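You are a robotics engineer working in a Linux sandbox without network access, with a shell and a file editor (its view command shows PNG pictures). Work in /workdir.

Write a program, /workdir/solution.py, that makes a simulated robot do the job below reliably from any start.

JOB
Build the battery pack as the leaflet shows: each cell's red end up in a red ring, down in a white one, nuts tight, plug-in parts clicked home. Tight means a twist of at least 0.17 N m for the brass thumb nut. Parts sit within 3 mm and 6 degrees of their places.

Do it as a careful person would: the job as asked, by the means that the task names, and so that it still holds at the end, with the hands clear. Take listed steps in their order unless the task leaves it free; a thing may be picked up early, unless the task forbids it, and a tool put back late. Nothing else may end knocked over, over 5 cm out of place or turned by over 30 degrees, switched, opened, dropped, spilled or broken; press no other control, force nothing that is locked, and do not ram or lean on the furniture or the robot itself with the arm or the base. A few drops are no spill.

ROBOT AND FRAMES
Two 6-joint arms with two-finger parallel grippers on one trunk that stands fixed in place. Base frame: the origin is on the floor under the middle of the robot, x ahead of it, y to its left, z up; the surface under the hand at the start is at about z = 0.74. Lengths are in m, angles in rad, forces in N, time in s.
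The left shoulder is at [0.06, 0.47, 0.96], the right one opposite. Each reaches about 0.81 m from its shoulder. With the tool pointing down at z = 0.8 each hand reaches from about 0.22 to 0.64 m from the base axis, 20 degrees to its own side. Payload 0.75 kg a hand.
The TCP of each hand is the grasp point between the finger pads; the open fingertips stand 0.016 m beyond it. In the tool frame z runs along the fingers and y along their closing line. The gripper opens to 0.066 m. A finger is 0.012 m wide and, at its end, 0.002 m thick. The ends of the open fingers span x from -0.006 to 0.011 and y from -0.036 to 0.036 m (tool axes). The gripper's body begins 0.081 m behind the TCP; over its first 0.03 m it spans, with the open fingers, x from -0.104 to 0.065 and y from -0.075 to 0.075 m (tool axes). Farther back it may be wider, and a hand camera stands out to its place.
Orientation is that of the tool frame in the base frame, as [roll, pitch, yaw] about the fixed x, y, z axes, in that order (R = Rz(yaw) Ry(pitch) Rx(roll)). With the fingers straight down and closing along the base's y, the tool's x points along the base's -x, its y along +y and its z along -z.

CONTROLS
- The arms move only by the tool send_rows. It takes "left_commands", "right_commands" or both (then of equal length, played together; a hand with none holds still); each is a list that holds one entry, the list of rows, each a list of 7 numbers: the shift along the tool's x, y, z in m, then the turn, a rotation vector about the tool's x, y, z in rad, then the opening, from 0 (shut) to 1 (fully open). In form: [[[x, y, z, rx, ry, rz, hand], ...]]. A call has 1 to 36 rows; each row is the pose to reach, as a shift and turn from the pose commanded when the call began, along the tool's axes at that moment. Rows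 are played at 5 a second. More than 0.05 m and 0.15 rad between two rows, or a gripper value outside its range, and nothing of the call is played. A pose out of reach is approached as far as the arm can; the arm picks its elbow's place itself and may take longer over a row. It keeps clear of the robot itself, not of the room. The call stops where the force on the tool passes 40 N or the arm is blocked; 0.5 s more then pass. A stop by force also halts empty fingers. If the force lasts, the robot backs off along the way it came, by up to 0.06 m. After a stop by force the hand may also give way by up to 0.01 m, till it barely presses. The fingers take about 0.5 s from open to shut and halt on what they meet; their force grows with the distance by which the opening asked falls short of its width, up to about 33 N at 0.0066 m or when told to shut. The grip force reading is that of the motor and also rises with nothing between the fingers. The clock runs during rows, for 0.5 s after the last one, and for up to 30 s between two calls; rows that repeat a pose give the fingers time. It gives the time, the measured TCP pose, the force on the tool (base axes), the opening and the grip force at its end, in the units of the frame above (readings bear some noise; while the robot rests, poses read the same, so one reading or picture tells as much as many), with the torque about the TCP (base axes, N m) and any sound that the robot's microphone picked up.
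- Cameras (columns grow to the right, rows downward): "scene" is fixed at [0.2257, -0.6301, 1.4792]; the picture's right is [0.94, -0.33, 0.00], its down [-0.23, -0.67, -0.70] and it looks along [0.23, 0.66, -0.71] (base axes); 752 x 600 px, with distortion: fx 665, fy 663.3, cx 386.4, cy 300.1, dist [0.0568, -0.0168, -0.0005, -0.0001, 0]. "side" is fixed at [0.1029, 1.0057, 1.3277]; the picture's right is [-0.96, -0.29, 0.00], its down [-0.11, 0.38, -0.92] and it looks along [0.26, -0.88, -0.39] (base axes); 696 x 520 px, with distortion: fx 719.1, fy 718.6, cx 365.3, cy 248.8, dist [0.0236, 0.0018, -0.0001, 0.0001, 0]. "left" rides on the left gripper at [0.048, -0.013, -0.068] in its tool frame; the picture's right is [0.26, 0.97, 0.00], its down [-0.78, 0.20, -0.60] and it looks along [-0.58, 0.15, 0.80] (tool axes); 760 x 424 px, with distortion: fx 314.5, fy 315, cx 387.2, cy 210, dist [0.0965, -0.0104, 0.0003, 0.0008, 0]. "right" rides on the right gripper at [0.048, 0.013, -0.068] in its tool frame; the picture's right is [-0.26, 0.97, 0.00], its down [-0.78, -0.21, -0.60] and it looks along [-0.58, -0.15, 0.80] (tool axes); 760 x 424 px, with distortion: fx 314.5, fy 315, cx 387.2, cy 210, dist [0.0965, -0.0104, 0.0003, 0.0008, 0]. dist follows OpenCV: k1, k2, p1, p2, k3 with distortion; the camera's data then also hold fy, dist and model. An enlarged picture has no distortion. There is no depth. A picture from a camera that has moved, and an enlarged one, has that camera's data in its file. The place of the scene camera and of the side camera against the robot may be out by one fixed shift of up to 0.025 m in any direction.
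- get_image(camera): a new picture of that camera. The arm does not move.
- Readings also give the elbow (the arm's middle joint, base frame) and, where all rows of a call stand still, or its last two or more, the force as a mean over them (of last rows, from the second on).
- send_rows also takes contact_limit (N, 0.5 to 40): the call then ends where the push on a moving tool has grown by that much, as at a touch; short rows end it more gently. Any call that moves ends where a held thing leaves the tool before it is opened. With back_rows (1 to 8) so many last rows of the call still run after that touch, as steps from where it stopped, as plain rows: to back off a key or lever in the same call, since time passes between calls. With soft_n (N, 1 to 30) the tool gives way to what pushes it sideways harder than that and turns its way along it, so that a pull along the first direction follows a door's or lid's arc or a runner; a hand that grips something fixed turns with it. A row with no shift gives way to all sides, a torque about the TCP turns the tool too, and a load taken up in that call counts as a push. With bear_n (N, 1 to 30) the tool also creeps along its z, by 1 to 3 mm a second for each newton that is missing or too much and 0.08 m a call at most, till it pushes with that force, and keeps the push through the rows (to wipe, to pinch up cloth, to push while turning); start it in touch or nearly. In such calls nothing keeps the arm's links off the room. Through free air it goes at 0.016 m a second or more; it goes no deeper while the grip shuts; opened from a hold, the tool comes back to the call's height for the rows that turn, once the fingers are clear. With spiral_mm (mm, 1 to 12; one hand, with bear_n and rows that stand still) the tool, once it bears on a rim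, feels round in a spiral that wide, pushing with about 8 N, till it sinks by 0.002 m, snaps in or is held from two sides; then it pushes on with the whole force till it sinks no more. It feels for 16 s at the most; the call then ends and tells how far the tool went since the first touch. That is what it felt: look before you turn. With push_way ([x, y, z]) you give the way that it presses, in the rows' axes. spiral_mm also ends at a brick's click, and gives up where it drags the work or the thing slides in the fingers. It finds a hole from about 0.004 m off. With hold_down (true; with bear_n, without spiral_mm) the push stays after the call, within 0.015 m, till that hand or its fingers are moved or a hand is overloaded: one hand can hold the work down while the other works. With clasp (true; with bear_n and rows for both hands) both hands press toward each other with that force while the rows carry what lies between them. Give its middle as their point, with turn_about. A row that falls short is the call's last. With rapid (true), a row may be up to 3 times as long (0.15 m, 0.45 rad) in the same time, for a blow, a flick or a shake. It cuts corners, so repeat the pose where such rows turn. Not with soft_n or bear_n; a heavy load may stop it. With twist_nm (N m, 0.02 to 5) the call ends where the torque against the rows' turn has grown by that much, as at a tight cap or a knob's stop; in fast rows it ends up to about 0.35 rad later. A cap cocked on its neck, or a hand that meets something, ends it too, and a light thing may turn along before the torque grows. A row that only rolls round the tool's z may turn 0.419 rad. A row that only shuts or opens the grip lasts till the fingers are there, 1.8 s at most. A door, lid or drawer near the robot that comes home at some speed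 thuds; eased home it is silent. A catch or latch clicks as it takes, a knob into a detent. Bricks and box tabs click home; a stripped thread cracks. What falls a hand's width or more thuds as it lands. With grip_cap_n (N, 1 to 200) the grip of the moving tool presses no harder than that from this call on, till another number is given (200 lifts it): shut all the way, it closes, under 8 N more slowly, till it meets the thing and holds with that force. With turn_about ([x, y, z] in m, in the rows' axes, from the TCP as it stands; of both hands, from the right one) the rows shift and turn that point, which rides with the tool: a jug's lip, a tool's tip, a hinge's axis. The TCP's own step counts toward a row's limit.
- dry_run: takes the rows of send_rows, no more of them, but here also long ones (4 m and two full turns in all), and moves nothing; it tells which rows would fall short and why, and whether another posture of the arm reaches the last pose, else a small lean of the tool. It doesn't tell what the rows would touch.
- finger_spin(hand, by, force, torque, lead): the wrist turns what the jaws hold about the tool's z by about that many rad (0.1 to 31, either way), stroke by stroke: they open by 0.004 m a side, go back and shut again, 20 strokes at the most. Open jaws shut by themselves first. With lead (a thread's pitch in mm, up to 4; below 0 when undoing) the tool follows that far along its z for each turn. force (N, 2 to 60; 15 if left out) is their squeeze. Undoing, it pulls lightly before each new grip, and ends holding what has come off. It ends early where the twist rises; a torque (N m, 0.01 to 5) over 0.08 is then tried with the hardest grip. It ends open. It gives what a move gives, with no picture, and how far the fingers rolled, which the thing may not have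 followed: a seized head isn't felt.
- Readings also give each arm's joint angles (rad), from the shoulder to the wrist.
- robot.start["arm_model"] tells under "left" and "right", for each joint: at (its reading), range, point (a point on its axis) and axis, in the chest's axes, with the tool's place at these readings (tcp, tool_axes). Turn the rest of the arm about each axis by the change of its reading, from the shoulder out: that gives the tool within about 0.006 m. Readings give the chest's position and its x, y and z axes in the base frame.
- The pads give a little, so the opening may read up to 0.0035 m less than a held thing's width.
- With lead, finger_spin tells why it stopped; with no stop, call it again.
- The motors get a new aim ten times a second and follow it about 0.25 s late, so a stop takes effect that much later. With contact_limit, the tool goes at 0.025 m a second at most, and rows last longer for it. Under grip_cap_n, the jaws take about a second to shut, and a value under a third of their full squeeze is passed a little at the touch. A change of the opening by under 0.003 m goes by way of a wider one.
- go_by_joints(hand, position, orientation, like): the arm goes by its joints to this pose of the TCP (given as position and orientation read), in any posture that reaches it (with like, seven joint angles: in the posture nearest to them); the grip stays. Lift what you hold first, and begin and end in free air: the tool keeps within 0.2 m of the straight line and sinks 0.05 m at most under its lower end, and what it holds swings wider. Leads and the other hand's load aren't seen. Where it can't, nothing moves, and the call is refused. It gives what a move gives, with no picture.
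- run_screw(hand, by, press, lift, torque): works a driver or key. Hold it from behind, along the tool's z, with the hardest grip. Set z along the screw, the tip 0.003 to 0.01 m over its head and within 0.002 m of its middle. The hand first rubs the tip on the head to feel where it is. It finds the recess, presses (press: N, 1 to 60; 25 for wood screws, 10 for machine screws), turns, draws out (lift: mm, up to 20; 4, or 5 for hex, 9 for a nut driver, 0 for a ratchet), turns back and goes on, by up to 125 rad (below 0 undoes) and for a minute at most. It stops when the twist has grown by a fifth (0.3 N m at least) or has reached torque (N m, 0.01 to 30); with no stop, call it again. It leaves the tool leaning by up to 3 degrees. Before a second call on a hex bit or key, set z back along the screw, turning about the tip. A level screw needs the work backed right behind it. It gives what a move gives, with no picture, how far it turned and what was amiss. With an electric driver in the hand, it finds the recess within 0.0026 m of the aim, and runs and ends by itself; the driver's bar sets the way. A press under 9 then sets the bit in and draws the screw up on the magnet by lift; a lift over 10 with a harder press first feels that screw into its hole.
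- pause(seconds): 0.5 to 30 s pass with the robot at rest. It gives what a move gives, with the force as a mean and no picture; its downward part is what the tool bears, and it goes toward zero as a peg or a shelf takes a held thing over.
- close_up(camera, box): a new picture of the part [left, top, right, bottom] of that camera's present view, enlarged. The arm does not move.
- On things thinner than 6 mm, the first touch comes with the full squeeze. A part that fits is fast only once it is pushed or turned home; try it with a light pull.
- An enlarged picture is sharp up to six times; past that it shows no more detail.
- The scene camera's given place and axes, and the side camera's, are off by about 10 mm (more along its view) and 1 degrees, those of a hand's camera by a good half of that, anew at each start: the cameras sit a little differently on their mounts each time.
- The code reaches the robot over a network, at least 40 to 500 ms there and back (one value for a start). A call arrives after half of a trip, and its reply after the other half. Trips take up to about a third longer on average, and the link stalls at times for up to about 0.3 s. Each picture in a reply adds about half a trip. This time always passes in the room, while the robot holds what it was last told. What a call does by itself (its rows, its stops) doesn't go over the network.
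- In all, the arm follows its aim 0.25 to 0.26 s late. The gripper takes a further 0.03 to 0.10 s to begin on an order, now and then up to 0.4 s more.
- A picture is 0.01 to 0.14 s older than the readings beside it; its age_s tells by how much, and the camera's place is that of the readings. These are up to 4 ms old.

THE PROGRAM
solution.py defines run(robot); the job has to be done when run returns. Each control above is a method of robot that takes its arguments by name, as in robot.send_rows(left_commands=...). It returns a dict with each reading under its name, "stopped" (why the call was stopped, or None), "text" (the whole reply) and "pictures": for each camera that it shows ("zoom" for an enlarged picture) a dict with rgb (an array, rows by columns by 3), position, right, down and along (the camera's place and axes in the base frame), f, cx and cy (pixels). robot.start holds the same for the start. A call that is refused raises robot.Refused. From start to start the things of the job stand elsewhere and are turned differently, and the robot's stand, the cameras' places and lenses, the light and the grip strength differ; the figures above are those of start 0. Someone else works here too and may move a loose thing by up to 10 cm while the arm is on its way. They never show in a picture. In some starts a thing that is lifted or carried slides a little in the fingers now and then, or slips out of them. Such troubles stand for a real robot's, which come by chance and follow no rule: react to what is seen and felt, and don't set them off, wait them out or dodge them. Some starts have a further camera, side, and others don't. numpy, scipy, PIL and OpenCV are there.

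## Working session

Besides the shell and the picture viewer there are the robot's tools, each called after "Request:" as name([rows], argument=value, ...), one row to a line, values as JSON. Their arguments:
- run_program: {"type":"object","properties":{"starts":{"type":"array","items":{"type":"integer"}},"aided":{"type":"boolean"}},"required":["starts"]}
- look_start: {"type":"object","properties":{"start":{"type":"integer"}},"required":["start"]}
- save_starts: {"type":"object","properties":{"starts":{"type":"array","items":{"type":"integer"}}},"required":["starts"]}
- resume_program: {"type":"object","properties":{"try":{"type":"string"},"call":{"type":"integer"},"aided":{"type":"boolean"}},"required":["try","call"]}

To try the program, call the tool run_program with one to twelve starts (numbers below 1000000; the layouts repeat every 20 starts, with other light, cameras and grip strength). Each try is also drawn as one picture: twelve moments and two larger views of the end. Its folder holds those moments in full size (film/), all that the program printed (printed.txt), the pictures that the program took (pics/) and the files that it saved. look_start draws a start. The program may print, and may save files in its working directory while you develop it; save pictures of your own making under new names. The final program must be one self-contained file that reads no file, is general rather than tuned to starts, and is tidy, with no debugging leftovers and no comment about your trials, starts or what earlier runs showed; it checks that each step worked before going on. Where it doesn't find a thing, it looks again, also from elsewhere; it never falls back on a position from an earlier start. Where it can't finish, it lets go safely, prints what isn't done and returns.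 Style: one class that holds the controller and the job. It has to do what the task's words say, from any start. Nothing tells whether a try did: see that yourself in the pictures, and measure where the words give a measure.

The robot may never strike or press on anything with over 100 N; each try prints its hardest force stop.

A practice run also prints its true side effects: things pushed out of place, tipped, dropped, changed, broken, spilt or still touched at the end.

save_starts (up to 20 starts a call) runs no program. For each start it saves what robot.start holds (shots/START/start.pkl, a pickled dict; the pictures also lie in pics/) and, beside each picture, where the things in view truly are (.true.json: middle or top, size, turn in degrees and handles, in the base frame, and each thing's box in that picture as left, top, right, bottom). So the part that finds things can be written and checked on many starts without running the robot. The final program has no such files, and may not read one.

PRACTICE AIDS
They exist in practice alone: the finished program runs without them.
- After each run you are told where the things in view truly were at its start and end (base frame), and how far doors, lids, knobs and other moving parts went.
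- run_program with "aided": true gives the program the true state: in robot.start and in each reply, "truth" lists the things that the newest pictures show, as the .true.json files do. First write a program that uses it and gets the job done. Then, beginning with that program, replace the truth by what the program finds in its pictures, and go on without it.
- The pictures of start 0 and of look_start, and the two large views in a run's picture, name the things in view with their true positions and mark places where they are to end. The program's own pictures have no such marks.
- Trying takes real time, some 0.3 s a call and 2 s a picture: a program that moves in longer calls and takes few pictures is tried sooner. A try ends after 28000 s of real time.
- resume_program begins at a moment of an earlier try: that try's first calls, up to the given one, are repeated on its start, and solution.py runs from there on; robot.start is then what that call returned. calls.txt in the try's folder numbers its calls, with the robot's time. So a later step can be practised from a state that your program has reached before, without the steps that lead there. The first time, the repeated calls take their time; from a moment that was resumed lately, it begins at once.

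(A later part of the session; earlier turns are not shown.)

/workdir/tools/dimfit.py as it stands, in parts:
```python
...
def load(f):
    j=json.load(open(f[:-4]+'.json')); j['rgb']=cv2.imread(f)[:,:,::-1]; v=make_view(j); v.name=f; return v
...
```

```bash
cd /workdir; cat src/p3_vision.py src/p4_arm.py
```

```text
# ---------------------------------------------------------------------------- pictures

OPPONENT = np.array([[1 / 3, 1 / 3, 1 / 3], [1.2, -1.2, 0], [0.5, 0.5, -1]], np.float32)


def make_view(picture):
    """A picture without distortion, with its camera's pose and lens."""
    rgb = np.ascontiguousarray(picture["rgb"])
    focal = np.array([picture["f"], picture.get("fy", picture["f"])], float)
    centre = np.array([picture["cx"], picture["cy"]], float) - 0.5
    usable = np.full(rgb.shape[:2], 255, np.uint8)
    if picture.get("dist") is not None:
        lens = np.array([[focal[0], 0, centre[0]], [0, focal[1], centre[1]], [0, 0, 1]])
        maps = cv2.initUndistortRectifyMap(lens, np.array(picture["dist"], float), None, lens,
                                           rgb.shape[1::-1], cv2.CV_32FC1)
        rgb = cv2.remap(rgb, *maps, cv2.INTER_CUBIC, borderMode=cv2.BORDER_REPLICATE)
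        usable = cv2.remap(usable, *maps, cv2.INTER_NEAREST)
    left, _, right = np.linalg.svd(np.array([picture["right"], picture["down"], picture["along"]]).T)
    colour = cv2.GaussianBlur(rgb.astype(np.float32) @ OPPONENT.T, (0, 0), 0.8)
    return Record(rgb=rgb, colour=colour, usable=usable, focal=focal, centre=centre,
                  pose=frame(picture["position"], left @ right))


def project(view, points):
    local = place(inverse(view.pose), points)
    return local[..., :2] / np.maximum(local[..., 2:], 1e-4) * view.focal + view.centre


def rays(view, pixels):
    """Directions through the pixels, of unit depth."""
    flat = (np.asarray(pixels, float) - view.centre) / view.focal
    return np.concatenate([flat, np.ones_like(flat[..., :1])], axis=-1) @ view.pose[:3, :3].T


def on_level(view, pixels, height):
    way = rays(view, pixels)
    return view.pose[:3, 3] + way * ((height - view.pose[2, 3]) / way[..., 2:])


def in_sight(view, pixels, margin=2):
    rows, columns = view.usable.shape
    x, y = np.round(np.clip(pixels, -1e4, 1e4)).astype(int).T
    inside = (x >= margin) & (y >= margin) & (x < columns - margin) & (y < rows - margin)
    return inside & (view.usable[y.clip(0, rows - 1), x.clip(0, columns - 1)] > 0)


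def sample(image, pixels):
    """Bilinear samples of an image at pixels of shape (rows, columns, 2)."""
    pixels = np.asarray(pixels, np.float32)
    return cv2.remap(image, pixels[..., 0], pixels[..., 1], cv2.INTER_LINEAR, borderMode=cv2.BORDER_REPLICATE)


# ---------------------------------------------------------------------------- what a camera should see

def crossing(shape, origin, ways):
    """Where rays enter and leave the upright prism over a shape."""
    x, y, half_x, half_y, corner = shape
    start, flat = origin[:2] - (x, y), ways[:, :2]
    if corner >= max(half_x, half_y):
        square, along = np.maximum((flat * flat).sum(1), 1e-18), flat @ start
        root = along * along - square * (start @ start - corner * corner)
        span = np.sqrt(np.maximum(root, 0))
        return np.where(root > 0, (-along - span) / square, np.inf), (-along + span) / square
    flat = np.where(np.abs(flat) < 1e-12, 1e-12, flat)
    low, high = (-start - (half_x, half_y)) / flat, (-start + (half_x, half_y)) / flat
    return np.minimum(low, high).max(1), np.maximum(low, high).min(1)


def cast(view, pixels, bodies):
    """Depth and paint of the nearest surface behind each pixel; the paint is odd for a wall."""
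    world_ways = rays(view, pixels)
    depth, paint = np.full(len(pixels), np.inf), np.full(len(pixels), 2 * PAINTS.index("mat"))
    for body in bodies:
        origin = place(inverse(body.pose), view.pose[:3, 3])
        ways = world_ways @ body.pose[:3, :3]
        near = np.flatnonzero(np.linalg.norm(np.cross(unit(ways), origin), axis=1) < body.model.radius)
        if not len(near):
            continue
        ways = ways[near]
        rise = np.where(np.abs(ways[:, 2]) < 1e-12, 1e-12, ways[:, 2])
        for piece in body.model.solids:
            low, high = (piece.bottom - origin[2]) / rise, (piece.top - origin[2]) / rise
            face, floor = np.minimum(low, high), np.maximum(low, high)
            enter, leave = crossing(piece.shape, origin, ways)
            enter, leave = np.maximum(enter, face), np.minimum(leave, floor)
            for hole in piece.holes:
                into, out = crossing(hole, origin, ways)
                enter = np.where((into <= enter) & (enter < out), out, enter)
            hit = (enter < leave) & (enter > 0) & (enter < depth[near])
            depth[near[hit]] = enter[hit]
            paint[near[hit]] = 2 * PAINTS.index(piece.paint) + (enter > face + 1e-9)[hit]
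    return depth, paint


def contours(model, eye):
    """Points and directions of a model's rims and of its outline as seen from the eye."""
    points, ways = [model.points], [model.ways]
    for piece in model.solids:
        if piece.levels is None:
            continue
        x, y, half_x, half_y, corner = piece.shape
        hubs = np.array([(1, 1), (1, -1), (-1, 1), (-1, -1)]) * (half_x - corner, half_y - corner) + (x, y)
        middle = np.array([x, y]) - eye[:2]
        reach = np.linalg.norm(hubs - eye[:2], axis=1)
        spread = np.arcsin(np.minimum(corner / np.maximum(reach, 1e-9), 1))
        bearing = np.angle(((hubs - eye[:2]) @ (1, 1j)) * np.conj(middle @ (1, 1j)))
        for side in (1, -1):
            k = np.argmax(side * bearing + spread)
            spot = eye[:2] @ (1, 1j) + reach[k] * np.cos(spread[k]) * np.exp(
                1j * (np.angle(middle @ (1, 1j)) + bearing[k] + side * spread[k]))
            points.append(np.c_[np.tile([spot.real, spot.imag], (len(piece.levels), 1)), piece.levels])
            ways.append(np.tile(EZ, (len(piece.levels), 1)))
    return np.concatenate(points), np.concatenate(ways)


def expected_edges(view, bodies, others):
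    """The edges of the bodies that the view should show, with the change of colour across each."""
    points, ways = [], []
    for body in bodies:
        own_points, own_ways = contours(body.model, place(inverse(body.pose), view.pose[:3, 3]))
        points.append(place(body.pose, own_points))
        ways.append(own_ways @ body.pose[:3, :3].T)
    points, ways = np.concatenate(points), np.concatenate(ways)
    pixels, depth = project(view, points), (points - view.pose[:3, 3]) @ view.pose[:3, 2]
    index = np.flatnonzero(in_sight(view, pixels) & (depth > 0.02))
    points, pixels, depth = points[index], pixels[index], depth[index]
    normals = unit(project(view, points + 1e-4 * ways[index]) - pixels)[:, ::-1] * (1, -1)
    offsets = np.array([-1.6, -0.25, 0.25, 1.6])
    probes = (pixels + offsets[:, None, None] * normals).reshape(-1, 2)
    hits, paints = (a.reshape(4, -1) for a in cast(view, probes, list(bodies) + list(others)))
    change = PAINT_COLOURS[paints[3]] - PAINT_COLOURS[paints[0]]
    keep = ((paints[0] == paints[1]) & (paints[2] == paints[3]) & (np.linalg.norm(change, axis=1) > 20)
            & (hits[1:3].max(0) > depth - 1.5 * MM) & (hits[1:3].min(0) > depth - 4 * MM))
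    return Record(points=points[keep], pixels=pixels[keep], normals=normals[keep], change=change[keep],
                  index=index[keep])


def find_edges(view, edges, reach):
    """How far along its normal each expected edge lies in the picture, and how plain it is."""
    offsets = np.arange(-reach - 2, reach + 2.1, 0.5)
    line = edges.pixels[:, None] + offsets[:, None] * edges.normals[:, None]
    aside = edges.normals[:, None, ::-1] * (1, -1)
    profile = sum(sample(view.colour, line + k * aside) for k in (-1.2, 0, 1.2)) / 3
    slope = profile[:, 4:] - profile[:, :-4]
    offsets, size = offsets[2:-2], np.linalg.norm(edges.change, axis=1)
    along = np.einsum("nsc,nc->ns", slope, edges.change / size[:, None])
    across = np.sqrt(np.maximum((slope * slope).sum(2) - along * along, 0))
    score = along - 0.5 * across
    peak = np.zeros(score.shape, bool)
    peak[:, 1:-1] = (along[:, 1:-1] >= along[:, :-2]) & (along[:, 1:-1] > along[:, 2:])
    merit = np.minimum(score, 0.5 * size[:, None]) * np.exp(-0.5 * (offsets / reach) ** 2) * peak
    best, row = merit[:, 1:-1].argmax(1) + 1, np.arange(len(size))
    before, at, after = (along[row, best + k] for k in (-1, 0, 1))
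    shift = offsets[best] + 0.25 * (before - after) / np.minimum(before - 2 * at + after, -1e-6)
    plain = np.clip((score[row, best] - 3 - 0.04 * size) / (5 + 0.08 * size), 0, 1) * peak[row, best]
    return np.where(plain > 0, shift, 0), plain * in_sight(view, edges.pixels + shift[:, None] * edges.normals)


def pixel_rates(view, points, normals, pivot):
    """How fast the points move along the normals in the picture for each number of a motion."""
    local = place(inverse(view.pose), points)
    scaled = normals * view.focal / local[:, 2:]
    rate = np.c_[scaled, -(scaled * local[:, :2]).sum(1) / local[:, 2]] @ view.pose[:3, :3].T
    return np.c_[rate, np.cross(points - pivot, rate)]


def shifted(bodies, change):
    return [Record(model=body.model, pose=change @ body.pose) for body in bodies]


def best_shift(view, edges, reach, slopes, shrink):
    """The shift of the picture, up to reach pixels, that lays most expected edges on real ones."""
    size = np.linalg.norm(edges.change, axis=1, keepdims=True)
    way = edges.change / size / (10 + 0.2 * size)
    weights = np.c_[way * edges.normals[:, :1], way * edges.normals[:, 1:]].astype(np.float32)
    corners = np.round((edges.pixels + 0.5) / shrink - 0.5).astype(int) + 1
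    every, width = max(1, len(weights) // 250), 2 * reach + 1
    votes = np.zeros((width, width), np.float32)
    for (x, y), weight in zip(corners[::every], weights[::every]):
        votes += np.clip(slopes[y:y + width, x:x + width] @ weight, -0.3, 1)
    y, x = np.unravel_index(votes.argmax(), votes.shape)
    return np.array([x - reach, y - reach]) * shrink, votes.max() / (len(weights[::every]) + 10)


def search(view, bodies, others, pivot, doubt):
    """A rough motion that brings the bodies onto their picture, from up to doubt (m, rad) away."""
    eye = view.pose[:3, 3]
    scale = view.focal[0] / max((pivot - eye) @ view.pose[:3, 2], 0.03)
    shrink = int(np.clip(round(0.9 * MM * scale), 2, 6))
    reach = int(np.clip(doubt[0] * scale / shrink, 3, 45))
    small = cv2.resize(view.colour, None, fx=1 / shrink, fy=1 / shrink, interpolation=cv2.INTER_AREA)
    slopes = np.dstack([cv2.Sobel(small, -1, 1, 0), cv2.Sobel(small, -1, 0, 1)]) / 4
    slopes = np.pad(slopes, [(reach + 2, reach + 2)] * 2 + [(0, 0)])
    radius = max(np.linalg.norm(body.pose[:3, 3] - pivot) + body.model.radius for body in bodies)
    turns = int(min(doubt[1] * radius / (3 * MM) + 0.5, 4))
    depths = int(min(doubt[0] * radius / np.linalg.norm(pivot - eye) / (3 * MM) + 0.5, 2))
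    best, change = (-np.inf, None), np.eye(4)
    for angle in np.arange(-turns, turns + 1) * doubt[1] / (turns + 0.5):
        for depth in np.arange(-depths, depths + 1) * doubt[0] / (depths + 0.5):
            trial = motion(np.r_[depth * unit(pivot - eye), angle * EZ], pivot)
            edges = expected_edges(view, shifted(bodies, trial), others)
            if len(edges.points) >= 12:
                shift, score = best_shift(view, edges, reach, slopes, shrink)
                if score > best[0]:
                    middle = edges.pixels.mean(0)
                    before, after = unit(rays(view, [middle, middle + shift]))
                    way = (after - before) * np.linalg.norm(edges.points.mean(0) - eye)
                    best, change = (score, None), frame(way) @ trial
    return change


def align(view, bodies, others, pivot, spread, doubt=None):
    """Fit the bodies, as one rigid group, to a picture.

    spread is the covariance of the motion (about the pivot) that is thought possible. The result holds
    the motion, its covariance, the information that the picture alone gives and the share of edges met."""
    change = np.eye(4) if doubt is None else search(view, bodies, others, pivot, doubt)
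    belief = np.linalg.inv(spread)
    scale = view.focal[0] / max((pivot - view.pose[:3, 3]) @ view.pose[:3, 2], 0.03)
    wide = float(np.clip(2.5 * MM * scale, 4, 16))
    result = Record(change=change, spread=spread, information=np.zeros((6, 6)), share=0.0, count=0)
    for reach in (wide, 0.7 * wide, 0.5 * wide, max(2.5, 0.25 * wide), 2.5):
        edges = expected_edges(view, shifted(bodies, change), others)
        if len(edges.points) < 12:
            return Record(change=change, spread=spread, information=np.zeros((6, 6)), share=0.0, count=0)
        shift, plain = find_edges(view, edges, round(reach))
        centre = place(change, pivot)
        rates, so_far = pixel_rates(view, edges.points, edges.normals, centre), steps(change, pivot)
        trust = 1 / (0.25 * (1 + plain.sum() / 25))
        weights, step = plain, np.zeros(6)
        for _ in range(6):
            weights = plain / (1 + ((rates @ step - shift) / (0.3 * reach)) ** 2) ** 2 if step.any() else \
                plain / (1 + (shift / reach) ** 2)
            information = trust * rates.T @ (rates * weights[:, None])
            step = np.linalg.solve(information + belief, trust * rates.T @ (weights * shift) - belief @ so_far)
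        change = motion(step, centre) @ change
        met = plain * (np.abs(rates @ step - shift) < max(1.0, 0.3 * MM * scale))
        result = Record(change=change, spread=np.linalg.inv(information + belief), information=information,
                        share=met.mean(), count=met.sum())
    return result
# ---------------------------------------------------------------------------- arm kinematics

JOINTS = [0, 1, 3, 4, 5, 6]


def make_chain(description, chest):
    """One arm's six joints in the base frame, from the robot's description of it."""
    pick = lambda key: np.array(description[key], float)[JOINTS]
    left, _, right = np.linalg.svd(np.array(description["tool_axes"], float).T)
    return Record(at=pick("at"), limits=pick("range"), points=place(chest, pick("point")),
                  axes=unit(pick("axis") @ chest[:3, :3].T), tool=chest @ frame(description["tcp"], left @ right))


def forward(chain, angles):
    """The tool's pose, and the joints' axes and points, at these joint angles."""
    pose, axes, points = np.eye(4), [], []
    for axis, point, spin in zip(chain.axes, chain.points, turn(chain.axes * (angles - chain.at)[:, None])):
        axes.append(pose[:3, :3] @ axis)
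        points.append(place(pose, point))
        pose = pose @ frame(point - spin @ point, spin)
    return pose @ chain.tool, np.array(axes), np.array(points)


def jacobian(tool, axes, points):
    return np.r_[np.cross(axes, tool[:3, 3] - points).T, axes.T]


def joint_angles(chain, goal, guess):
    """The joint angles near the guess that bring the tool to the goal, or None where there are none."""
    angles = np.array(guess, float)
    for _ in range(60):
        tool, axes, points = forward(chain, angles)
        miss = steps(goal @ inverse(tool), tool[:3, 3])
        if np.abs(miss).max() < 2e-5:
            return angles
        rates = jacobian(tool, axes, points)
        step = np.linalg.solve(rates.T @ rates + 1e-6 * np.eye(6), rates.T @ miss)
        angles = np.clip(angles + step * min(1, 0.4 / np.abs(step).max()), *chain.limits.T)
    return None
```

```bash
cd /workdir; cat tools/dev.py tools/dimfit.py tools/fing.py; cat solution.py
```

```text
import numpy as np, cv2, pickle, os, time
exec(open('/workdir/src/p1_geom.py').read())
np.set_printoptions(precision=2,suppress=True,linewidth=200)
DOWN=np.array([[-1,0,0],[0,1,0],[0,0,-1.]])
def tool(p,yaw=0,tilt=0):
    return frame(p,turn(EZ*yaw*DEG)@turn(-EY*tilt*DEG)@DOWN)
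class D:
    def __init__(s,robot):
        s.r=robot; s.last=robot.start; s.grip={'left':1.,'right':1.}
        s.cmd={h:s.pose(h) for h in ('left','right')}; s.log=[]; s.n=0
        s.model=robot.start.get('arm_model')
    def pose(s,h):
        return frame(s.last[h+'_position'],Rotation.from_euler('xyz',s.last[h+'_orientation']).as_matrix())
    def rec(s,kind,h,**k):
        s.log.append(dict(kind=kind,h=h,cmd=s.cmd[h].copy(),read={a:b for a,b in s.last.items() if a not in('pictures','arm_model')},**k))
    def path(s,h,Ts,tag='',**kw):
        I=inverse(s.cmd[h]); rows=[list(map(float,np.r_[(I@T)[:3,3],turn_vector(I@T),s.grip[h]])) for T in Ts]
        s.last=s.r.send_rows(**{h+'_commands':[rows]},**kw); s.cmd[h]=Ts[-1]; s.rec('move',h,tag=tag); return s.last
    def move(s,h,T,g=None,step=0.04,hold=1,tag='',**kw):
        rel=inverse(s.cmd[h])@T; d=rel[:3,3]; w=turn_vector(rel)
        n=int(max(1,np.ceil(np.linalg.norm(d)/step),np.ceil(np.linalg.norm(w)/0.14)))
        if g is not None: s.grip[h]=g
        return s.path(h,[s.cmd[h]@frame(d*min(1,(i+1)/n),turn(w*min(1,(i+1)/n))) for i in range(n+hold)],tag=tag,**kw)
    def img(s,h,box=None,tag='',of=None):
        p=s.r.get_image(camera=h)['pictures'][h] if box is None else s.r.close_up(camera=h,box=box)['pictures']['zoom']
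        p=dict(p); f='im%03d.png'%s.n; s.n+=1; cv2.imwrite(f,p.pop('rgb')[:,:,::-1]); s.rec('img',of or h,pic=p,file=f,tag=tag,cam=h)
    def save(s): pickle.dump((s.model,s.log),open('log.pkl','wb'))
import sys,json,glob,copy
import numpy as np, cv2
np.set_printoptions(precision=2,suppress=True,linewidth=200)
exec(''.join(open(f'/workdir/src/{n}.py').read()+'\n' for n in ('p1_geom','p2_models','p3_vision','p4_arm')))
def load(f):
    j=json.load(open(f[:-4]+'.json')); j['rgb']=cv2.imread(f)[:,:,::-1]; v=make_view(j); v.name=f; return v
def holder(d):
    P=[(sx*d['xm']+k*d['xs'],sy*d['y']) for sx in(-1,1) for k in(-1,1) for sy in(-1,1)]
    S=[solid('alloy',oblong(d['bl'],d['bw']),0,d['bh'],edges='rims'),
       solid('black',oblong(d['kl'],d['kw'],corner=4),d['bh'],d['kh'],holes=[disc(d['hole'],*p) for p in P],edges='rims walls'),
       solid('yellow',oblong(d['yl'],d['yw'],d['yx'],d['yy'],corner=1),d['bh'],d['yh'])]
    for i,p in enumerate(P):
        S.append(solid('red' if i//2%2 else 'white',disc(d['ro'],*p),d['kh'],d['kh']+0.1,holes=[disc(d['ri'],*p)]))
    for s in(-1,1):
        S.append(solid('steel',disc(d['sd'],s*d['sx']),d['bh'],d['sh'],edges='top walls'))
        S.append(solid('steel',disc(d['td'],s*d['sx']),d['sh'],d['th']-1,edges='walls'))
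        S.append(solid('steel',disc(d['tt'],s*d['sx']),d['th']-1,d['th'],edges='top'))
    return model(2.5,*S)
def grid(d):
    X=[sx*d['xm']+k*d['xs'] for sx in(-1,1) for k in(-1,1)]
    S=[solid('white',oblong(d['l'],d['w'],corner=5),0,d['h'],holes=[disc(d['hole'],x,s*d['y']) for x in X for s in(-1,1)]+[disc(d['sd'],s*d['sx']) for s in(-1,1)])]
    for x in X: S.append(solid('white',disc(d['pd'],x),d['h'],d['ph'],edges='top walls'))
    return model(2.5,*S)
def cover(d):
    S=[solid('blue',oblong(d['l'],d['w'],corner=5),0,d['h'],holes=[disc(d['sd'],s*d['sx']) for s in(-1,1)]+[disc(d['pd'],d['px'],d['py'])]),
       solid('white',oblong(d['ll'],d['lw'],d['lx'],d['ly']),d['h'],d['h']+0.1),
       solid('black',oblong(d['al'],d['aw'],d['ax'],d['ay']),d['h'],d['ah']),
       solid('black',oblong(d['fl'],d['fw'],d['fx'],d['fy']),d['h'],d['fh'])]
    return model(2,*S)
def plate(d):
    return model(1.5,solid('copper',oblong(d['l'],d['w'],corner=4),0,d['h'],holes=[disc(d['hd'],s*d['hx']) for s in(-1,1)]),solid('black',oblong(d['gl'],d['gw']),d['h'],d['gh']))
def nut(d):
    return model(1.5,solid('brass',disc(d['d']),0,d['h'],holes=[disc(d['hd'])]))
def cell(d):
    return model(1.5,solid('teal',disc(d['d']),-d['l']/2,d['l']/2))
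def board(d):
    return model(1.2,solid('board',oblong(d['l'],d['w']),-d['t'],0),solid('alloy',oblong(d['sl'],d['sw'],d['sx'],d['sy']),0,d['sh']),
       solid('black',oblong(d['al'],d['aw'],d['ax'],d['ay']),0,1.5,edges='top'),solid('black',oblong(d['bl'],d['bw'],d['bx'],d['by']),0,1.5,edges='top'))
def probe(d):
    return model(1.2,solid('green',disc(d['d']),d['z0'],d['z1']),solid('grey',oblong(d['s'],d['s']),0,d['sh']))
def fuse(d):
    return model(1.0,solid('sky',oblong(d['l'],d['w']),d['z0'],d['z1']),solid('grey',oblong(d['sl'],d['sw']),0,d['sh']))
DIM=dict(
 holder=dict(xm=29.5,xs=12.75,y=16.75,bl=170,bw=92,bh=8,kl=116,kw=64,kh=30,hole=19,yl=21,yw=11,yx=-62,yy=-39,yh=16,ro=25,ri=21,sd=12,sx=71,sh=58,td=6,tt=4.5,th=103),
 grid=dict(xm=29.5,xs=12.75,y=16.75,l=164,w=59,h=8,hole=19.2,sd=7.2,sx=71,pd=5,ph=22),
 cover=dict(l=164,w=59,h=8,sd=7.5,sx=71,pd=6,px=0,py=-14,ll=40,lw=9,lx=-33,ly=-18,al=38,aw=9,ax=32.5,ay=8,ah=17,fl=21.5,fw=7,fx=-35,fy=8,fh=17),
 plate=dict(l=44,w=52,h=1.5,hd=6,hx=12.75,gl=10,gw=41,gh=15),
 nut=dict(d=24,h=13,hd=6.5),cell=dict(d=18.4,l=65),
 board=dict(l=45,w=30,t=1.6,sl=30,sw=9,sx=0,sy=8,sh=8,al=10,aw=4,ax=-8,ay=-9,bl=5,bw=4,bx=10,by=-9),
 probe=dict(d=13,z0=26,z1=46,s=18,sh=26),fuse=dict(l=19.2,w=4.5,z0=10,z1=23,sl=25,sw=10,sh=10))
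FN=dict(holder=holder,grid=grid,cover=cover,plate=plate,nut=nut,cell=cell,board=board,probe=probe,fuse=fuse)
RZ=turn([0,0,-np.pi/2])
def supply():
    B=[('grid',frame([.365,-.272,.758],RZ)),('cover',frame([.46,-.272,.758],RZ)),('probe',frame([.57,-.262,.748],RZ)),('fuse',frame([.57,-.21,.748],RZ))]
    B+=[('plate',frame([.585,y,.748],RZ)) for y in(.14,.225)]+[('nut',frame([x,.078,.748],RZ)) for x in(.555,.61)]
    B+=[('cell',frame([x,y,.7572],turn([0,np.pi/2,0]))) for x in(.375,.475) for y in(.095,.145,.195,.245)]
    return B
def overlay(v,bodies,others=(),sc=1,reach=3):
    e=expected_edges(v,bodies,others); im=cv2.resize(v.rgb[:,:,::-1].copy(),None,fx=sc,fy=sc,interpolation=cv2.INTER_CUBIC)
    if len(e.points):
        s,w=find_edges(v,e,reach)
        for p,a,b in zip(e.pixels,s,w):
            cv2.circle(im,tuple((((p+.5)*sc-.5)*16).astype(int)),12,(0,255,0) if b>0 and abs(a)<1 else (0,255,255) if b>0 else (255,0,255),-1,cv2.LINE_AA,4)
    return im
def coarse(view,edges,reach,shrink):
    small=cv2.resize(view.colour,None,fx=1/shrink,fy=1/shrink,interpolation=cv2.INTER_AREA)
    g=np.dstack([cv2.Sobel(small,-1,1,0)/4,cv2.Sobel(small,-1,0,1)/4]); r=int(reach/shrink)
    g=cv2.copyMakeBorder(g,r+1,r+1,r+1,r+1,cv2.BORDER_CONSTANT)
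    size=np.linalg.norm(edges.change,axis=1,keepdims=True); d=edges.change/size/(0.3*size)
    W=np.c_[d*edges.normals[:,:1],d*edges.normals[:,1:]].astype(np.float32)
    acc=0
    for (x,y),w in zip(np.round((edges.pixels+.5)/shrink-.5).astype(int)+1,W):
        acc=acc+np.clip(g[y:y+2*r+1,x:x+2*r+1]@w,-0.3,1)
    y,x=np.unravel_index(acc.argmax(),acc.shape)
    return np.array([x-r,y-r])*shrink,acc.max()/len(W)
exec(open('/workdir/tools/dimfit.py').read())
import pickle
def segs(d,w):
    out=[]
    for s in (-1,1):
        f=lambda x,y,z: np.array([x*MM,s*(w/2+y*MM),z*MM])
        out+=[(f(d['a'],d['y'],16),f(-d['a'],d['y'],16),6,f(0,0,0)),(f(-d['a'],d['y'],16),f(-d['b'],d['y2'],-34),20,f(0,3,0)),(f(d['a'],d['t'],16),f(d['c'],d['d'],-14),14,f(0,0,0))]
    return out
def pts(d,w):
    P=[];W=[];I=[]
    for a,b,n,i in segs(d,w):
        t=(np.arange(n)+1)/(n+1); P.append(a+np.outer(t,b-a)); W.append(np.tile(unit(b-a),(n,1))); I.append(np.tile(i,(n,1)))
    return np.concatenate(P),np.concatenate(W),np.concatenate(I)
def edges(v,d,w):
    P,W,I=pts(d,w); px=project(v,P); n=unit(project(v,P+1e-4*W)-px)[:,::-1]*(1,-1)
    n*=np.sign(((px-project(v,I))*n).sum(1))[:,None]
    k=in_sight(v,px)
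    return Record(points=P[k],pixels=px[k],normals=n[k],change=np.tile([90.,10,10],(k.sum(),1)),index=np.flatnonzero(k))
G=[]
def rd(r,h): return frame(r[h+'_position'],Rotation.from_euler('xyz',r[h+'_orientation']).as_matrix())
for st in (12,1,8):
    dd=f'runs/005_start{st}/'; am,log=pickle.load(open(dd+'log.pkl','rb'))
    for h in ('left','right'):
        vs=[]
        for e in log:
            if e['kind']=='img' and e['tag']=='finger' and e['h']==h and e['read'][h+'_gripper_width']>0.012:
                p=dict(e['pic']); p['rgb']=cv2.imread(dd+e['file'])[:,:,::-1]; v=make_view(p); v.pose=inverse(rd(e['read'],h))@v.pose; v.w=e['read'][h+'_gripper_width']; v.nom=v.pose.copy(); vs.append(v)
        G.append(((st,h),vs))
for st in range(20):
    s=pickle.load(open(f'shots/{st}/start.pkl','rb'))
    for h in ('left','right'):
        v=make_view(s['pictures'][h]); v.pose=inverse(rd(s,h))@v.pose; v.w=.066; v.nom=v.pose.copy(); G.append(((st,h,'s'),[v]))
print(G[0][1][0].nom*1000,G[1][1][0].nom*1000)
d=dict(a=5.5,y=0,y2=0,b=15,t=2,c=11,d=14)
piv=np.array([0,0,0.016])
for g,vs in G:
    v=vs[0]; e=edges(v,d,v.w); P=[];A=[];b=[]
    for half in (e.points[:,1]<0,e.points[:,1]>0):
        k=half&(e.points[:,2]>-0.005); ee=Record(pixels=e.pixels[k],normals=e.normals[k],change=e.change[k]); sh,sc=coarse(v,ee,60,2)
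        for j in (0,1):
            n=np.zeros((k.sum(),2)); n[:,j]=1; A.append(pixel_rates(v,e.points[k],n,piv)[:,:3]); b.append(np.full(k.sum(),sh[j]))
    x=np.linalg.lstsq(np.concatenate(A),np.concatenate(b),rcond=None)[0]
    for v in vs: v.pose=frame(-x)@v.pose
K=list(d)
for reach in (16,12,10,8,6,4,3,3,2,2):
    N=len(K)+6*len(G); A=[];b=[];W=[]; cur=np.zeros(N)
    for gi,(g,vs) in enumerate(G):
        cur[len(K)+6*gi:][:6]=steps(vs[0].nom@inverse(vs[0].pose),piv)
        for v in vs:
            e=edges(v,d,v.w); s,w=find_edges(v,e,reach); R=pixel_rates(v,e.points,e.normals,piv); J=np.zeros((len(s),N)); J[:,len(K)+6*gi:len(K)+6*gi+6]=R
            for j,a in enumerate(K):
                dd=dict(d); dd[a]+=1; J[:,j]=((pts(dd,v.w)[0][e.index]-e.points)*R[:,:3]).sum(1)
            A.append(J); b.append(s); W.append(w)
    A=np.concatenate(A); b=np.concatenate(b); W=np.concatenate(W); w=W
    pr=np.r_[np.full(len(K),1/2.**2),np.tile(1/np.array([.005]*3+[.008]*3)**2,len(G))]
    for it in range(6):
        x=np.linalg.solve(A.T@(A*w[:,None])+np.diag(pr),A.T@(w*b)-pr*cur); w=W/(1+((A@x-b)/(reach/3))**2)
    for j,a in enumerate(K): d[a]+=x[j]
    for gi,(g,vs) in enumerate(G):
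        for v in vs: v.pose=inverse(motion(x[len(K)+6*gi:][:6],piv))@v.pose
    print(reach,np.median(abs(A@x-b)[W>0]),(w>.4).mean(),{a:round(float(d[a]),2) for a in d})
X=np.array([steps(vs[0].pose@inverse(vs[0].nom),vs[0].nom[:3,3])/([MM]*3+[DEG]*3) for g,vs in G])
for (g,vs),x in list(zip(G,X))[:6]: print(g,x, X[6+2*g[0]+(g[1]=='right')])
print('mean',X[6:].mean(0),'sd',X[6:].std(0),'max',abs(X[6:]).max(0))
ims=[]
for v in G[4][1][::1]:
    im=(255*(v.rgb[:,:,::-1]/255.)**0.55).astype(np.uint8).copy(); e=edges(v,d,v.w)
    for p in e.pixels: cv2.circle(im,tuple((p*16).astype(int)),16,(0,255,0),-1,cv2.LINE_AA,4)
    for s in (-1,1):
        H=np.array([(x*MM,s*(v.w/2+y*MM),z*MM) for x,y,z in [(6,0,16),(-6,0,16),(6,2,16),(-6,2,16),(16,0,-40),(-17,0,-40),(16,22,-40),(-17,22,-40)]])
        cv2.polylines(im,[cv2.convexHull(project(v,H).astype(np.int32))],True,(0,0,255))
        a=np.linspace(0,2*np.pi,16); H=np.array([(0.016+.011*np.cos(t),s*(v.w/2+y),-0.047+.011*np.sin(t)) for t in a for y in(0,.03)])
        cv2.polylines(im,[cv2.convexHull(project(v,H).astype(np.int32))],True,(255,0,0))
    ims.append(im)
cv2.imwrite('v/m.png',np.vstack([np.hstack(ims[:2]),np.hstack(ims[2:])]))
pickle.dump([(v.rgb,v.pose,v.focal,v.centre,v.w) for v in G[4][1]],open('v/fv.pkl','wb'))
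exec(open('/workdir/tools/dev.py').read())
def run(robot):
    d=D(robot)
    try:
        d.move('left',tool([0.33,0.42,0.90]),tag='park')
        for g in (1,0.7,0.45,0.27,0.1,0):
            d.move('left',d.cmd['left'],g=g,hold=3); d.img('left',tag='finger')
        d.move('left',d.cmd['left'],g=1)
        d.move('right',tool([0.38,-0.10,0.95]))
        for g in (1,0.7,0.45,0.27,0.1,0):
            d.move('right',d.cmd['right'],g=g,hold=3); d.img('right',tag='finger')
        d.grip['right']=1
        R=[([.44,-.05,.92],0,0),([.47,-.05,.92],0,10),([.47,-.08,.92],45,20),([.49,-.06,.90],45,30),([.47,-.08,.92],90,15),([.47,-.08,.92],60,0),([.44,-.08,.92],-40,0),([.44,-.08,.92],-80,0),([.44,-.08,.92],0,0),
           ([.46,-.27,.90],0,0),([.46,-.27,.84],90,0),([.46,-.27,.84],90,15),([.37,-.27,.84],90,15),([.37,-.27,.84],0,0),([.33,-.27,.90],0,10),([.50,-.27,.86],0,-15),([.52,-.25,.86],45,0),([.45,-.12,.98],45,10),([.38,-.02,.92],45,30),([.38,-.02,.92],80,40),([.44,-.05,.92],0,0)]
        for p,y,t in R:
            d.move('right',tool(p,y,t),hold=2); d.img('right',tag='cal')
        T=tool([.48,-.07,.90],45,22)
        for k in range(3):
            for sg in (1,-1):
                dv=turn(EZ*45*DEG)[:,k]*sg*0.02
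                d.move('right',frame(dv)@T); d.move('right',T,hold=2,tag=f'from{k}{sg}'); d.img('right',tag=f'from{k}{sg}')
        for k in range(3):
            for a in (1,2,3,4,6,8,7,6,5,4,2,0,-2):
                d.move('right',frame(turn(EZ*45*DEG)[:,k]*a*MM)@T,hold=0,tag=f'step{k} {a}')
            d.move('right',T,tag='back')
        for i in range(3):
            d.last=robot.pause(seconds=1.5); d.rec('move','right',tag='pause')
        d.move('right',tool([.36,-.3,.95]))
        L=[([.42,.17,.88],0,0),([.42,.17,.88],60,0),([.42,.17,.88],-60,0),([.42,.17,.88],-120,0),([.42,.17,.88],-179,0),([.42,.17,.88],-90,0),([.40,.17,.85],0,20),([.47,.17,.83],0,0),([.36,.12,.83],0,0),([.53,.14,.86],0,10),([.53,.11,.86],-40,25),([.42,.05,.92],-50,20),([.42,.02,.90],-60,35),([.42,.17,.88],0,0)]
        for p,y,t in L:
            d.move('left',tool(p,y,t),hold=2); d.img('left',tag='cal')
    finally: d.save()
```

View /workdir/start0/pics/000_scene.png

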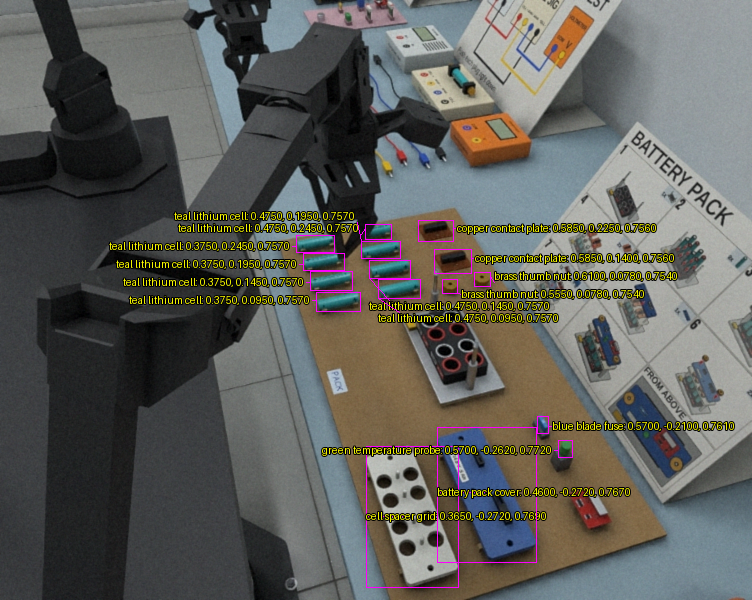

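```bash
cd /workdir; cat tools/cal2.py; python3 -c "
import pickle
d=pickle.load(open('v/dims.pkl','rb'))
for k,v in d.items(): print(k,{a:round(float(b),2) for a,b in v.items()})
s=pickle.load(open('shots/0/start.pkl','rb'))
print(s.keys())
import json
print(json.dumps(s['arm_model'],default=str)[:3000])
"; ls runs/005_start12 runs/003_start12 runs/004_start12 | head -150
```

```text
exec(open('/workdir/tools/dimfit.py').read())
import pickle
from scipy.optimize import least_squares
out=pickle.load(open('v/cal.pkl','rb'))
CH=frame([0,0,.96])
for st,(am,res) in out.items():
  for h in ('right','left'):
    ch=make_chain(am[h],CH); R=[r for r in res if r['h']==h and r['share']>0.6 and not r['tag'].startswith('from')]
    for r in R: r['qq']=joint_angles(ch,r['T'],r['q'])
    R=[r for r in R if r['qq'] is not None]
    if st==12: print('ik-read', np.abs(np.array([r['qq']-r['q'] for r in R])).max(0)*1e3)
    def pred(x,r,mode):
        q=r['qq']; T,ax,pt=forward(ch,q); dq=x[:6].copy()
        if 'g' in mode:
            for j,(com) in ((1,T[:3,3]*.3+pt[4]*.4+pt[2]*.3),(2,T[:3,3]*.3+pt[4]*.7),(3,T[:3,3]),(4,T[:3,3])):
                dq[j]+=x[17+j]*np.cross(com-pt[j],-EZ)@ax[j]
        Tt=forward(ch,q+dq)[0]
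        if 'p' in mode: Tt[:3,3]=T[:3,3]+(Tt[:3,3]-T[:3,3])*x[22]
        if 'b' in mode: Tt=motion(x[12:18],pt[1])@Tt
        cam=inverse(r['T'])@r['readcam']
        return Tt@motion(x[6:12],cam[:3,3])@cam
    def rs(x,mode):
        o=[]
        for r in R:
            P=pred(x,r,mode); e=steps(r['cam']@inverse(P),r['T'][:3,3]); o.append(np.r_[e[:3]/MM,e[3:]/DEG*3])
        return np.r_[np.concatenate(o),x[:18]*3,x[18:22]*1,(x[22]-.5)*.1]
    for mode in ('','b','bg','g','bgp'):
        s=least_squares(rs,np.r_[np.zeros(22),1],args=(mode,),loss='soft_l1',f_scale=0.5); x=s.x
        e=s.fun[:6*len(R)].reshape(-1,6)
        print(st,h[0],len(R),mode.ljust(3),'rms mm %.2f deg %.2f'%(np.sqrt((e[:,:3]**2).sum(1).mean()),np.sqrt((e[:,3:]**2).sum(1).mean())/3),*(('dq',x[:6]/DEG,'cam',x[6:9]/MM,x[9:12]/DEG,'base',x[12:15]/MM,x[15:18]/DEG,'g',x[18:22],'p %.2f'%x[22]) if mode in('g','bg') else ()))
runs/003_start12:
calls.txt
film
film.png
pics
printed.txt
solution.py

runs/004_start12:
calls.txt
film
film.png
pics
printed.txt
solution.py

runs/005_start12:
calls.txt
film
film.png
im000.png
im001.png
im002.png
im003.png
im004.png
im005.png
im006.png
im007.png
im008.png
im009.png
im010.png
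im011.png
im012.png
im013.png
im014.png
im015.png
im016.png
im017.png
im018.png
im019.png
im020.png
im021.png
im022.png
im023.png
im024.png
im025.png
im026.png
im027.png
im028.png
im029.png
im030.png
im031.png
im032.png
im033.png
im034.png
im035.png
im036.png
im037.png
im038.png
im039.png
im040.png
im041.png
im042.png
im043.png
im044.png
im045.png
im046.png
im047.png
im048.png
im049.png
im050.png
im051.png
im052.png
log.pkl
pics
printed.txt
solution.pyTraceback (most recent call last):
  File "<string>", line 4, in <module>
    for k,v in d.items(): print(k,{a:round(float(b),2) for a,b in v.items()})
               ^^^^^^^
AttributeError: 'tuple' object has no attribute 'items'
```

```bash
cd /workdir; python3 -c "
import pickle,json
d=pickle.load(open('v/dims.pkl','rb'))
for k,v in d[0].items(): print(k,{a:round(float(b),2) for a,b in v.items()})
s=pickle.load(open('shots/0/start.pkl','rb'))
print(s.keys())
print(json.dumps(s['arm_model'],default=str)[:3000])
"; cat runs/003_start12/solution.py; ls runs/003_start12/pics runs/004_start12/pics runs/002_start13/pics | grep -v json | tr '\n' ' '
```

```text
holder {'xm': 30.01, 'xs': 13.01, 'y': 17.0, 'bl': 171.14, 'bw': 95.24, 'bh': 9.26, 'kl': 117.64, 'kw': 65.49, 'kh': 32.01, 'hole': 19.0, 'yl': 22.11, 'yw': 11.81, 'yx': -61.95, 'yy': -40.07, 'yh': 18.1, 'ro': 24.98, 'ri': 20.93, 'sd': 11.98, 'sx': 72.04, 'sh': 61.52, 'td': 5.87, 'tt': 5.94, 'th': 104.49}
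grid {'xm': 30.02, 'xs': 12.99, 'y': 17.02, 'l': 163.97, 'w': 59.03, 'h': 7.65, 'hole': 19.12, 'sd': 6.95, 'sx': 72.03, 'pd': 4.96, 'ph': 20.7, 'Z': 758.13}
cover {'l': 163.99, 'w': 58.93, 'h': 7.69, 'sd': 6.84, 'sx': 72.1, 'pd': 5.22, 'px': -0.62, 'py': -14.13, 'll': 40.25, 'lw': 9.16, 'lx': -33.9, 'ly': -17.94, 'al': 37.24, 'aw': 9.13, 'ax': 33.31, 'ay': 8.01, 'ah': 16.81, 'fl': 20.6, 'fw': 7.13, 'fx': -35.92, 'fy': 8.03, 'fh': 16.81, 'Z': 758.16}
plate {'l': 44.0, 'w': 51.99, 'h': 2.72, 'hd': 6.15, 'hx': 13.04, 'gl': 10.41, 'gw': 41.25, 'gh': 14.61}
nut {'d': 23.59, 'h': 12.08, 'hd': 6.41}
cell {'d': 17.74, 'l': 63.3, 'Z': 757.3}
board {'l': 44.88, 'w': 21.23, 't': -2.1, 'sl': 29.98, 'sw': 9.83, 'sx': 1.2, 'sy': 3.28, 'sh': 7.4, 'al': 11.54, 'aw': 6.95, 'ax': -6.31, 'ay': -12.51, 'bl': 5.78, 'bw': 4.46, 'bx': 11.64, 'by': -11.37, 'X': 574.69, 'Y': -328.83, 'Z': 761.4}
probe {'d': 12.83, 'z0': 27.59, 'z1': 45.22, 's': 17.59, 'sh': 26.73}
fuse {'l': 17.66, 'w': 5.0, 'z0': 10.74, 'z1': 22.42, 'sl': 25.35, 'sw': 11.93, 'sh': 9.86}
dict_keys(['stopped', 'text', 'time', 'left_position', 'left_orientation', 'left_force', 'left_ft_torque', 'left_gripper_width', 'left_grip_force', 'left_joint angles', 'left_elbow', 'right_position', 'right_orientation', 'right_force', 'right_ft_torque', 'right_gripper_width', 'right_grip_force', 'right_joint angles', 'right_elbow', 'chest position', 'chest axes', 'pictures', 'arm_model'])
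{"left": {"at": [0.86516, 0.04398, 0.0, 1.41965, -0.00017, 1.69506, 0.86254], "range": [[-3.05433, 3.05433], [-1.81514, 1.22173], [0.0, 0.0], [0.03491, 3.10669], [-3.05433, 3.05433], [-1.8326, 2.19911], [-3.05433, 3.05433]], "point": [[0.06, 0.47, -0.048], [0.06, 0.47, 0.0], [0.06, 0.47, 0.0], [0.1071, 0.4147, 0.2971], [0.2361, 0.2633, 0.3185], [0.3006, 0.1876, 0.3292], [0.2994, 0.189, 0.2245]], "axis": [[0.0, 0.0, -1.0], [0.7612, 0.6485, 0.0], [0.0, 0.0, 0.0], [0.7612, 0.6485, 0.0], [-0.6448, 0.7568, -0.107], [0.7612, 0.6485, 0.0002], [0.0109, -0.013, 0.9999]], "slides": [false, false, false, false, false, false, false], "tcp": [0.2985, 0.1902, 0.1295], "tool_axes": [[-0.9999, 0.0018, 0.0101], [0.0019, 0.9999, 0.013], [-0.0101, 0.013, -0.9999]]}, "right": {"at": [0.95679, 0.5325, 0.0, 0.90391, 0.00157, 1.72247, 0.94911], "range": [[-3.05433, 3.05433], [-1.81514, 1.22173], [0.0, 0.0], [0.03491, 3.10669], [-3.05433, 3.05433], [-1.8326, 2.19911], [-3.05433, 3.05433]], "point": [[0.06, -0.47, -0.0481], [0.06, -0.47, 0.0], [0.06, -0.47, 0.0], [0.1773, -0.3036, 0.2282], [0.2915, -0.1416, 0.255], [0.3486, -0.0606, 0.2684], [0.3474, -0.062, 0.1637]], "axis": [[0.0, 0.0, 1.0], [-0.8173, 0.5762, 0.0], [0.0, 0.0, 0.0], [-0.8173, 0.5762, 0.0], [0.571, 0.8099, 0.1339], [-0.8174, 0.576, 0.0015], [-0.0113, -0.0133, -0.9998]], "slides": [false, false, false, false, false, false, false], "tcp": [0.3465, -0.0633, 0.0687], "tool_axes": [[-0.9999, -0.007, 0.0106], [-0.0071, 0.9999, -0.0133], [-0.0105, -0.0133, -0.9999]]}}
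import numpy as np, cv2, pickle, os, time
from scipy.spatial.transform import Rotation as Ro
np.set_printoptions(precision=4,suppress=True,linewidth=200)
DOWN=np.array([[-1,0,0],[0,1,0],[0,0,-1.]])
def Rz(a): return Ro.from_euler('z',a,degrees=True).as_matrix()
def Ry(a): return Ro.from_euler('y',a,degrees=True).as_matrix()
class D:
    def __init__(s,robot):
        s.r=robot; s.last=robot.start; s.grip={'left':1.,'right':1.}
        s.cmd={h:s.pose(h) for h in ('left','right')}
    def pose(s,h):
        return np.array(s.last[h+'_position']),Ro.from_euler('xyz',s.last[h+'_orientation']).as_matrix()
    def move(s,h,p,R,g=None,step=0.03,hold=1,**kw):
        p0,R0=s.cmd[h]; p=np.array(p,float)
        d=R0.T@(p-p0); w=Ro.from_matrix(R0.T@R).as_rotvec()
        n=int(max(1,np.ceil(np.linalg.norm(d)/step),np.ceil(np.linalg.norm(w)/0.12)))
        if g is not None: s.grip[h]=g
        rows=[list(map(float,np.r_[d*min(1,(i+1)/n),w*min(1,(i+1)/n),s.grip[h]])) for i in range(n+hold)]
        r=s.r.send_rows(**{h+'_commands':[rows]},**kw); s.last=r; s.cmd[h]=(p,R)
        q,Q=s.pose(h)
        print(h,'to',p,'err mm',(q-p)*1e3,'deg',np.degrees(Ro.from_matrix(Q@R.T).as_rotvec()),'F',r[h+'_force'],r['stopped'],list(r.get('pictures',{})),r['time'])
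        return r
def run(robot):
    print(os.getcwd())
    d=D(robot)
    def img(h): 
        return robot.get_image(camera=h)
    r=d.move('right',[0.40,-0.272,0.86],DOWN); print(r['text'])
    r=img('right'); print(r['text'])
    d.move('right',[0.34,-0.272,0.83],DOWN); img('right')
    d.move('right',[0.44,-0.272,0.83],DOWN); img('right')
    d.move('right',[0.54,-0.235,0.83],DOWN); img('right')
    robot.close_up(camera='right',box=[280,60,520,200])
    d.move('right',[0.55,-0.32,0.81],DOWN); img('right')
    robot.close_up(camera='right',box=[280,60,520,200])
    d.move('right',[0.45,-0.3,0.95],DOWN)
    d.move('left',[0.42,0.17,0.86],DOWN); img('left')
    d.move('left',[0.56,0.14,0.82],DOWN); img('left')
    d.move('left',[0.45,0.05,0.92],DOWN)
    d.move('left',[0.47,-0.05,0.88],DOWN); img('left')
    d.move('left',[0.47,-0.05,0.88],DOWN,g=0.27,hold=3); img('left')
    d.move('left',[0.47,-0.05,0.88],DOWN,g=0.,hold=3); img('left')
runs/002_start13/pics: 000_left.png 000_right.png 000_scene.png 000_side.png 001_zoom.png 002_zoom.png 003_zoom.png 004_zoom.png 005_zoom.png 006_zoom.png 007_zoom.png 008_zoom.png  runs/003_start12/pics: 000_left.png 000_right.png 000_scene.png 000_side.png 002_right.png 004_right.png 007_right.png 009_right.png 010_zoom.png 013_right.png 014_zoom.png 018_left.png 021_left.png 024_left.png 027_left.png 029_left.png  runs/004_start12/pics: 000_left.png 000_right.png 000_scene.png 000_side.png 004_zoom.png 005_zoom.png 006_zoom.png 007_zoom.png 008_zoom.png 009_zoom.png 010_zoom.png 011_zoom.png 012_zoom.png 013_zoom.png 015_zoom.png 016_zoom.png 
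```

```bash
cd /workdir; cat shots/0/pics/*scene.true.json | head -c 5000; cat runs/002_start13/solution.py
```

```text
{"time_s": 0.0, "things": [{"name": "teal lithium cell", "centre": [0.375, 0.245, 0.757], "size": [0.018, 0.018, 0.065], "yaw": 90.0, "tilt": 90, "foot_top_z": [0.748, 0.766], "box": [296, 235, 334, 252]}, {"name": "teal lithium cell", "centre": [0.375, 0.195, 0.757], "size": [0.018, 0.018, 0.065], "yaw": 90.0, "tilt": 90, "foot_top_z": [0.748, 0.766], "box": [303, 253, 344, 270]}, {"name": "teal lithium cell", "centre": [0.375, 0.145, 0.757], "size": [0.018, 0.018, 0.065], "yaw": 90.0, "tilt": 90, "foot_top_z": [0.748, 0.766], "box": [310, 271, 352, 290]}, {"name": "teal lithium cell", "centre": [0.375, 0.095, 0.757], "size": [0.018, 0.018, 0.065], "yaw": 90.0, "tilt": 90, "foot_top_z": [0.748, 0.766], "box": [316, 292, 360, 311]}, {"name": "teal lithium cell", "centre": [0.475, 0.245, 0.757], "size": [0.018, 0.018, 0.065], "yaw": 90.0, "tilt": 90, "foot_top_z": [0.748, 0.766], "box": [365, 224, 391, 239]}, {"name": "teal lithium cell", "centre": [0.475, 0.195, 0.757], "size": [0.018, 0.018, 0.065], "yaw": 90.0, "tilt": 90, "foot_top_z": [0.748, 0.766], "box": [361, 241, 400, 258]}, {"name": "teal lithium cell", "centre": [0.475, 0.145, 0.757], "size": [0.018, 0.018, 0.065], "yaw": 90.0, "tilt": 90, "foot_top_z": [0.748, 0.766], "box": [369, 260, 410, 278]}, {"name": "teal lithium cell", "centre": [0.475, 0.095, 0.757], "size": [0.018, 0.018, 0.065], "yaw": 90.0, "tilt": 90, "foot_top_z": [0.748, 0.766], "box": [378, 279, 420, 298]}, {"name": "cell spacer grid", "centre": [0.365, -0.272, 0.769], "size": [0.164, 0.059, 0.022], "yaw": -90.0, "tilt": 0, "foot_top_z": [0.758, 0.78], "box": [366, 446, 458, 587]}, {"name": "copper contact plate", "centre":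 [0.585, 0.225, 0.756], "size": [0.044, 0.052, 0.015], "yaw": -90.0, "tilt": 0, "foot_top_z": [0.748, 0.763], "box": [418, 220, 453, 241]}, {"name": "copper contact plate", "centre": [0.585, 0.14, 0.756], "size": [0.044, 0.052, 0.015], "yaw": -90.0, "tilt": 0, "foot_top_z": [0.748, 0.763], "box": [434, 249, 471, 273]}, {"name": "battery pack cover", "centre": [0.46, -0.272, 0.767], "size": [0.164, 0.059, 0.017], "yaw": -90.0, "tilt": 0, "foot_top_z": [0.758, 0.775], "box": [437, 427, 536, 562]}, {"name": "brass thumb nut", "centre": [0.555, 0.078, 0.754], "size": [0.024, 0.024, 0.013], "yaw": 90.0, "tilt": 0, "foot_top_z": [0.748, 0.761], "box": [442, 279, 457, 293]}, {"name": "brass thumb nut", "centre": [0.61, 0.078, 0.754], "size": [0.024, 0.024, 0.013], "yaw": 90.0, "tilt": 0, "foot_top_z": [0.748, 0.761], "box": [474, 272, 490, 286]}, {"name": "green temperature probe", "centre": [0.57, -0.262, 0.772], "size": [0.013, 0.013, 0.044], "yaw": -90.0, "tilt": 0, "foot_top_z": [0.75, 0.794], "box": [558, 440, 572, 457]}, {"name": "blue blade fuse", "centre": [0.57, -0.21, 0.761], "size": [0.019, 0.005, 0.019], "yaw": -90.0, "tilt": 0, "foot_top_z": [0.752, 0.771], "box": [537, 416, 548, 433]}]}import numpy as np, cv2, pickle
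def run(robot):
    s=robot.start
    print([k for k in s])
    print(s.get('truth'))
    print([m for m in dir(robot) if not m.startswith('_')])
    def cu(cam,box,name):
        r=robot.close_up(camera=cam,box=box)
        p=r['pictures']['zoom']
        print(name,{k:(v.shape if k=='rgb' else v) for k,v in p.items()})
        print(r['text'])
    cu('scene',[20,0,420,300],'leaf')
    cu('scene',[100,100,260,220],'leaf')
    cu('scene',[210,50,370,170],'leaf')
    cu('scene',[290,10,450,130],'leaf')
    cu('scene',[150,160,310,280],'leaf')
    cu('scene',[250,110,410,230],'leaf')
    cu('scene',[320,80,480,200],'leaf')
    cu('scene',[340,210,500,330],'holder')
```

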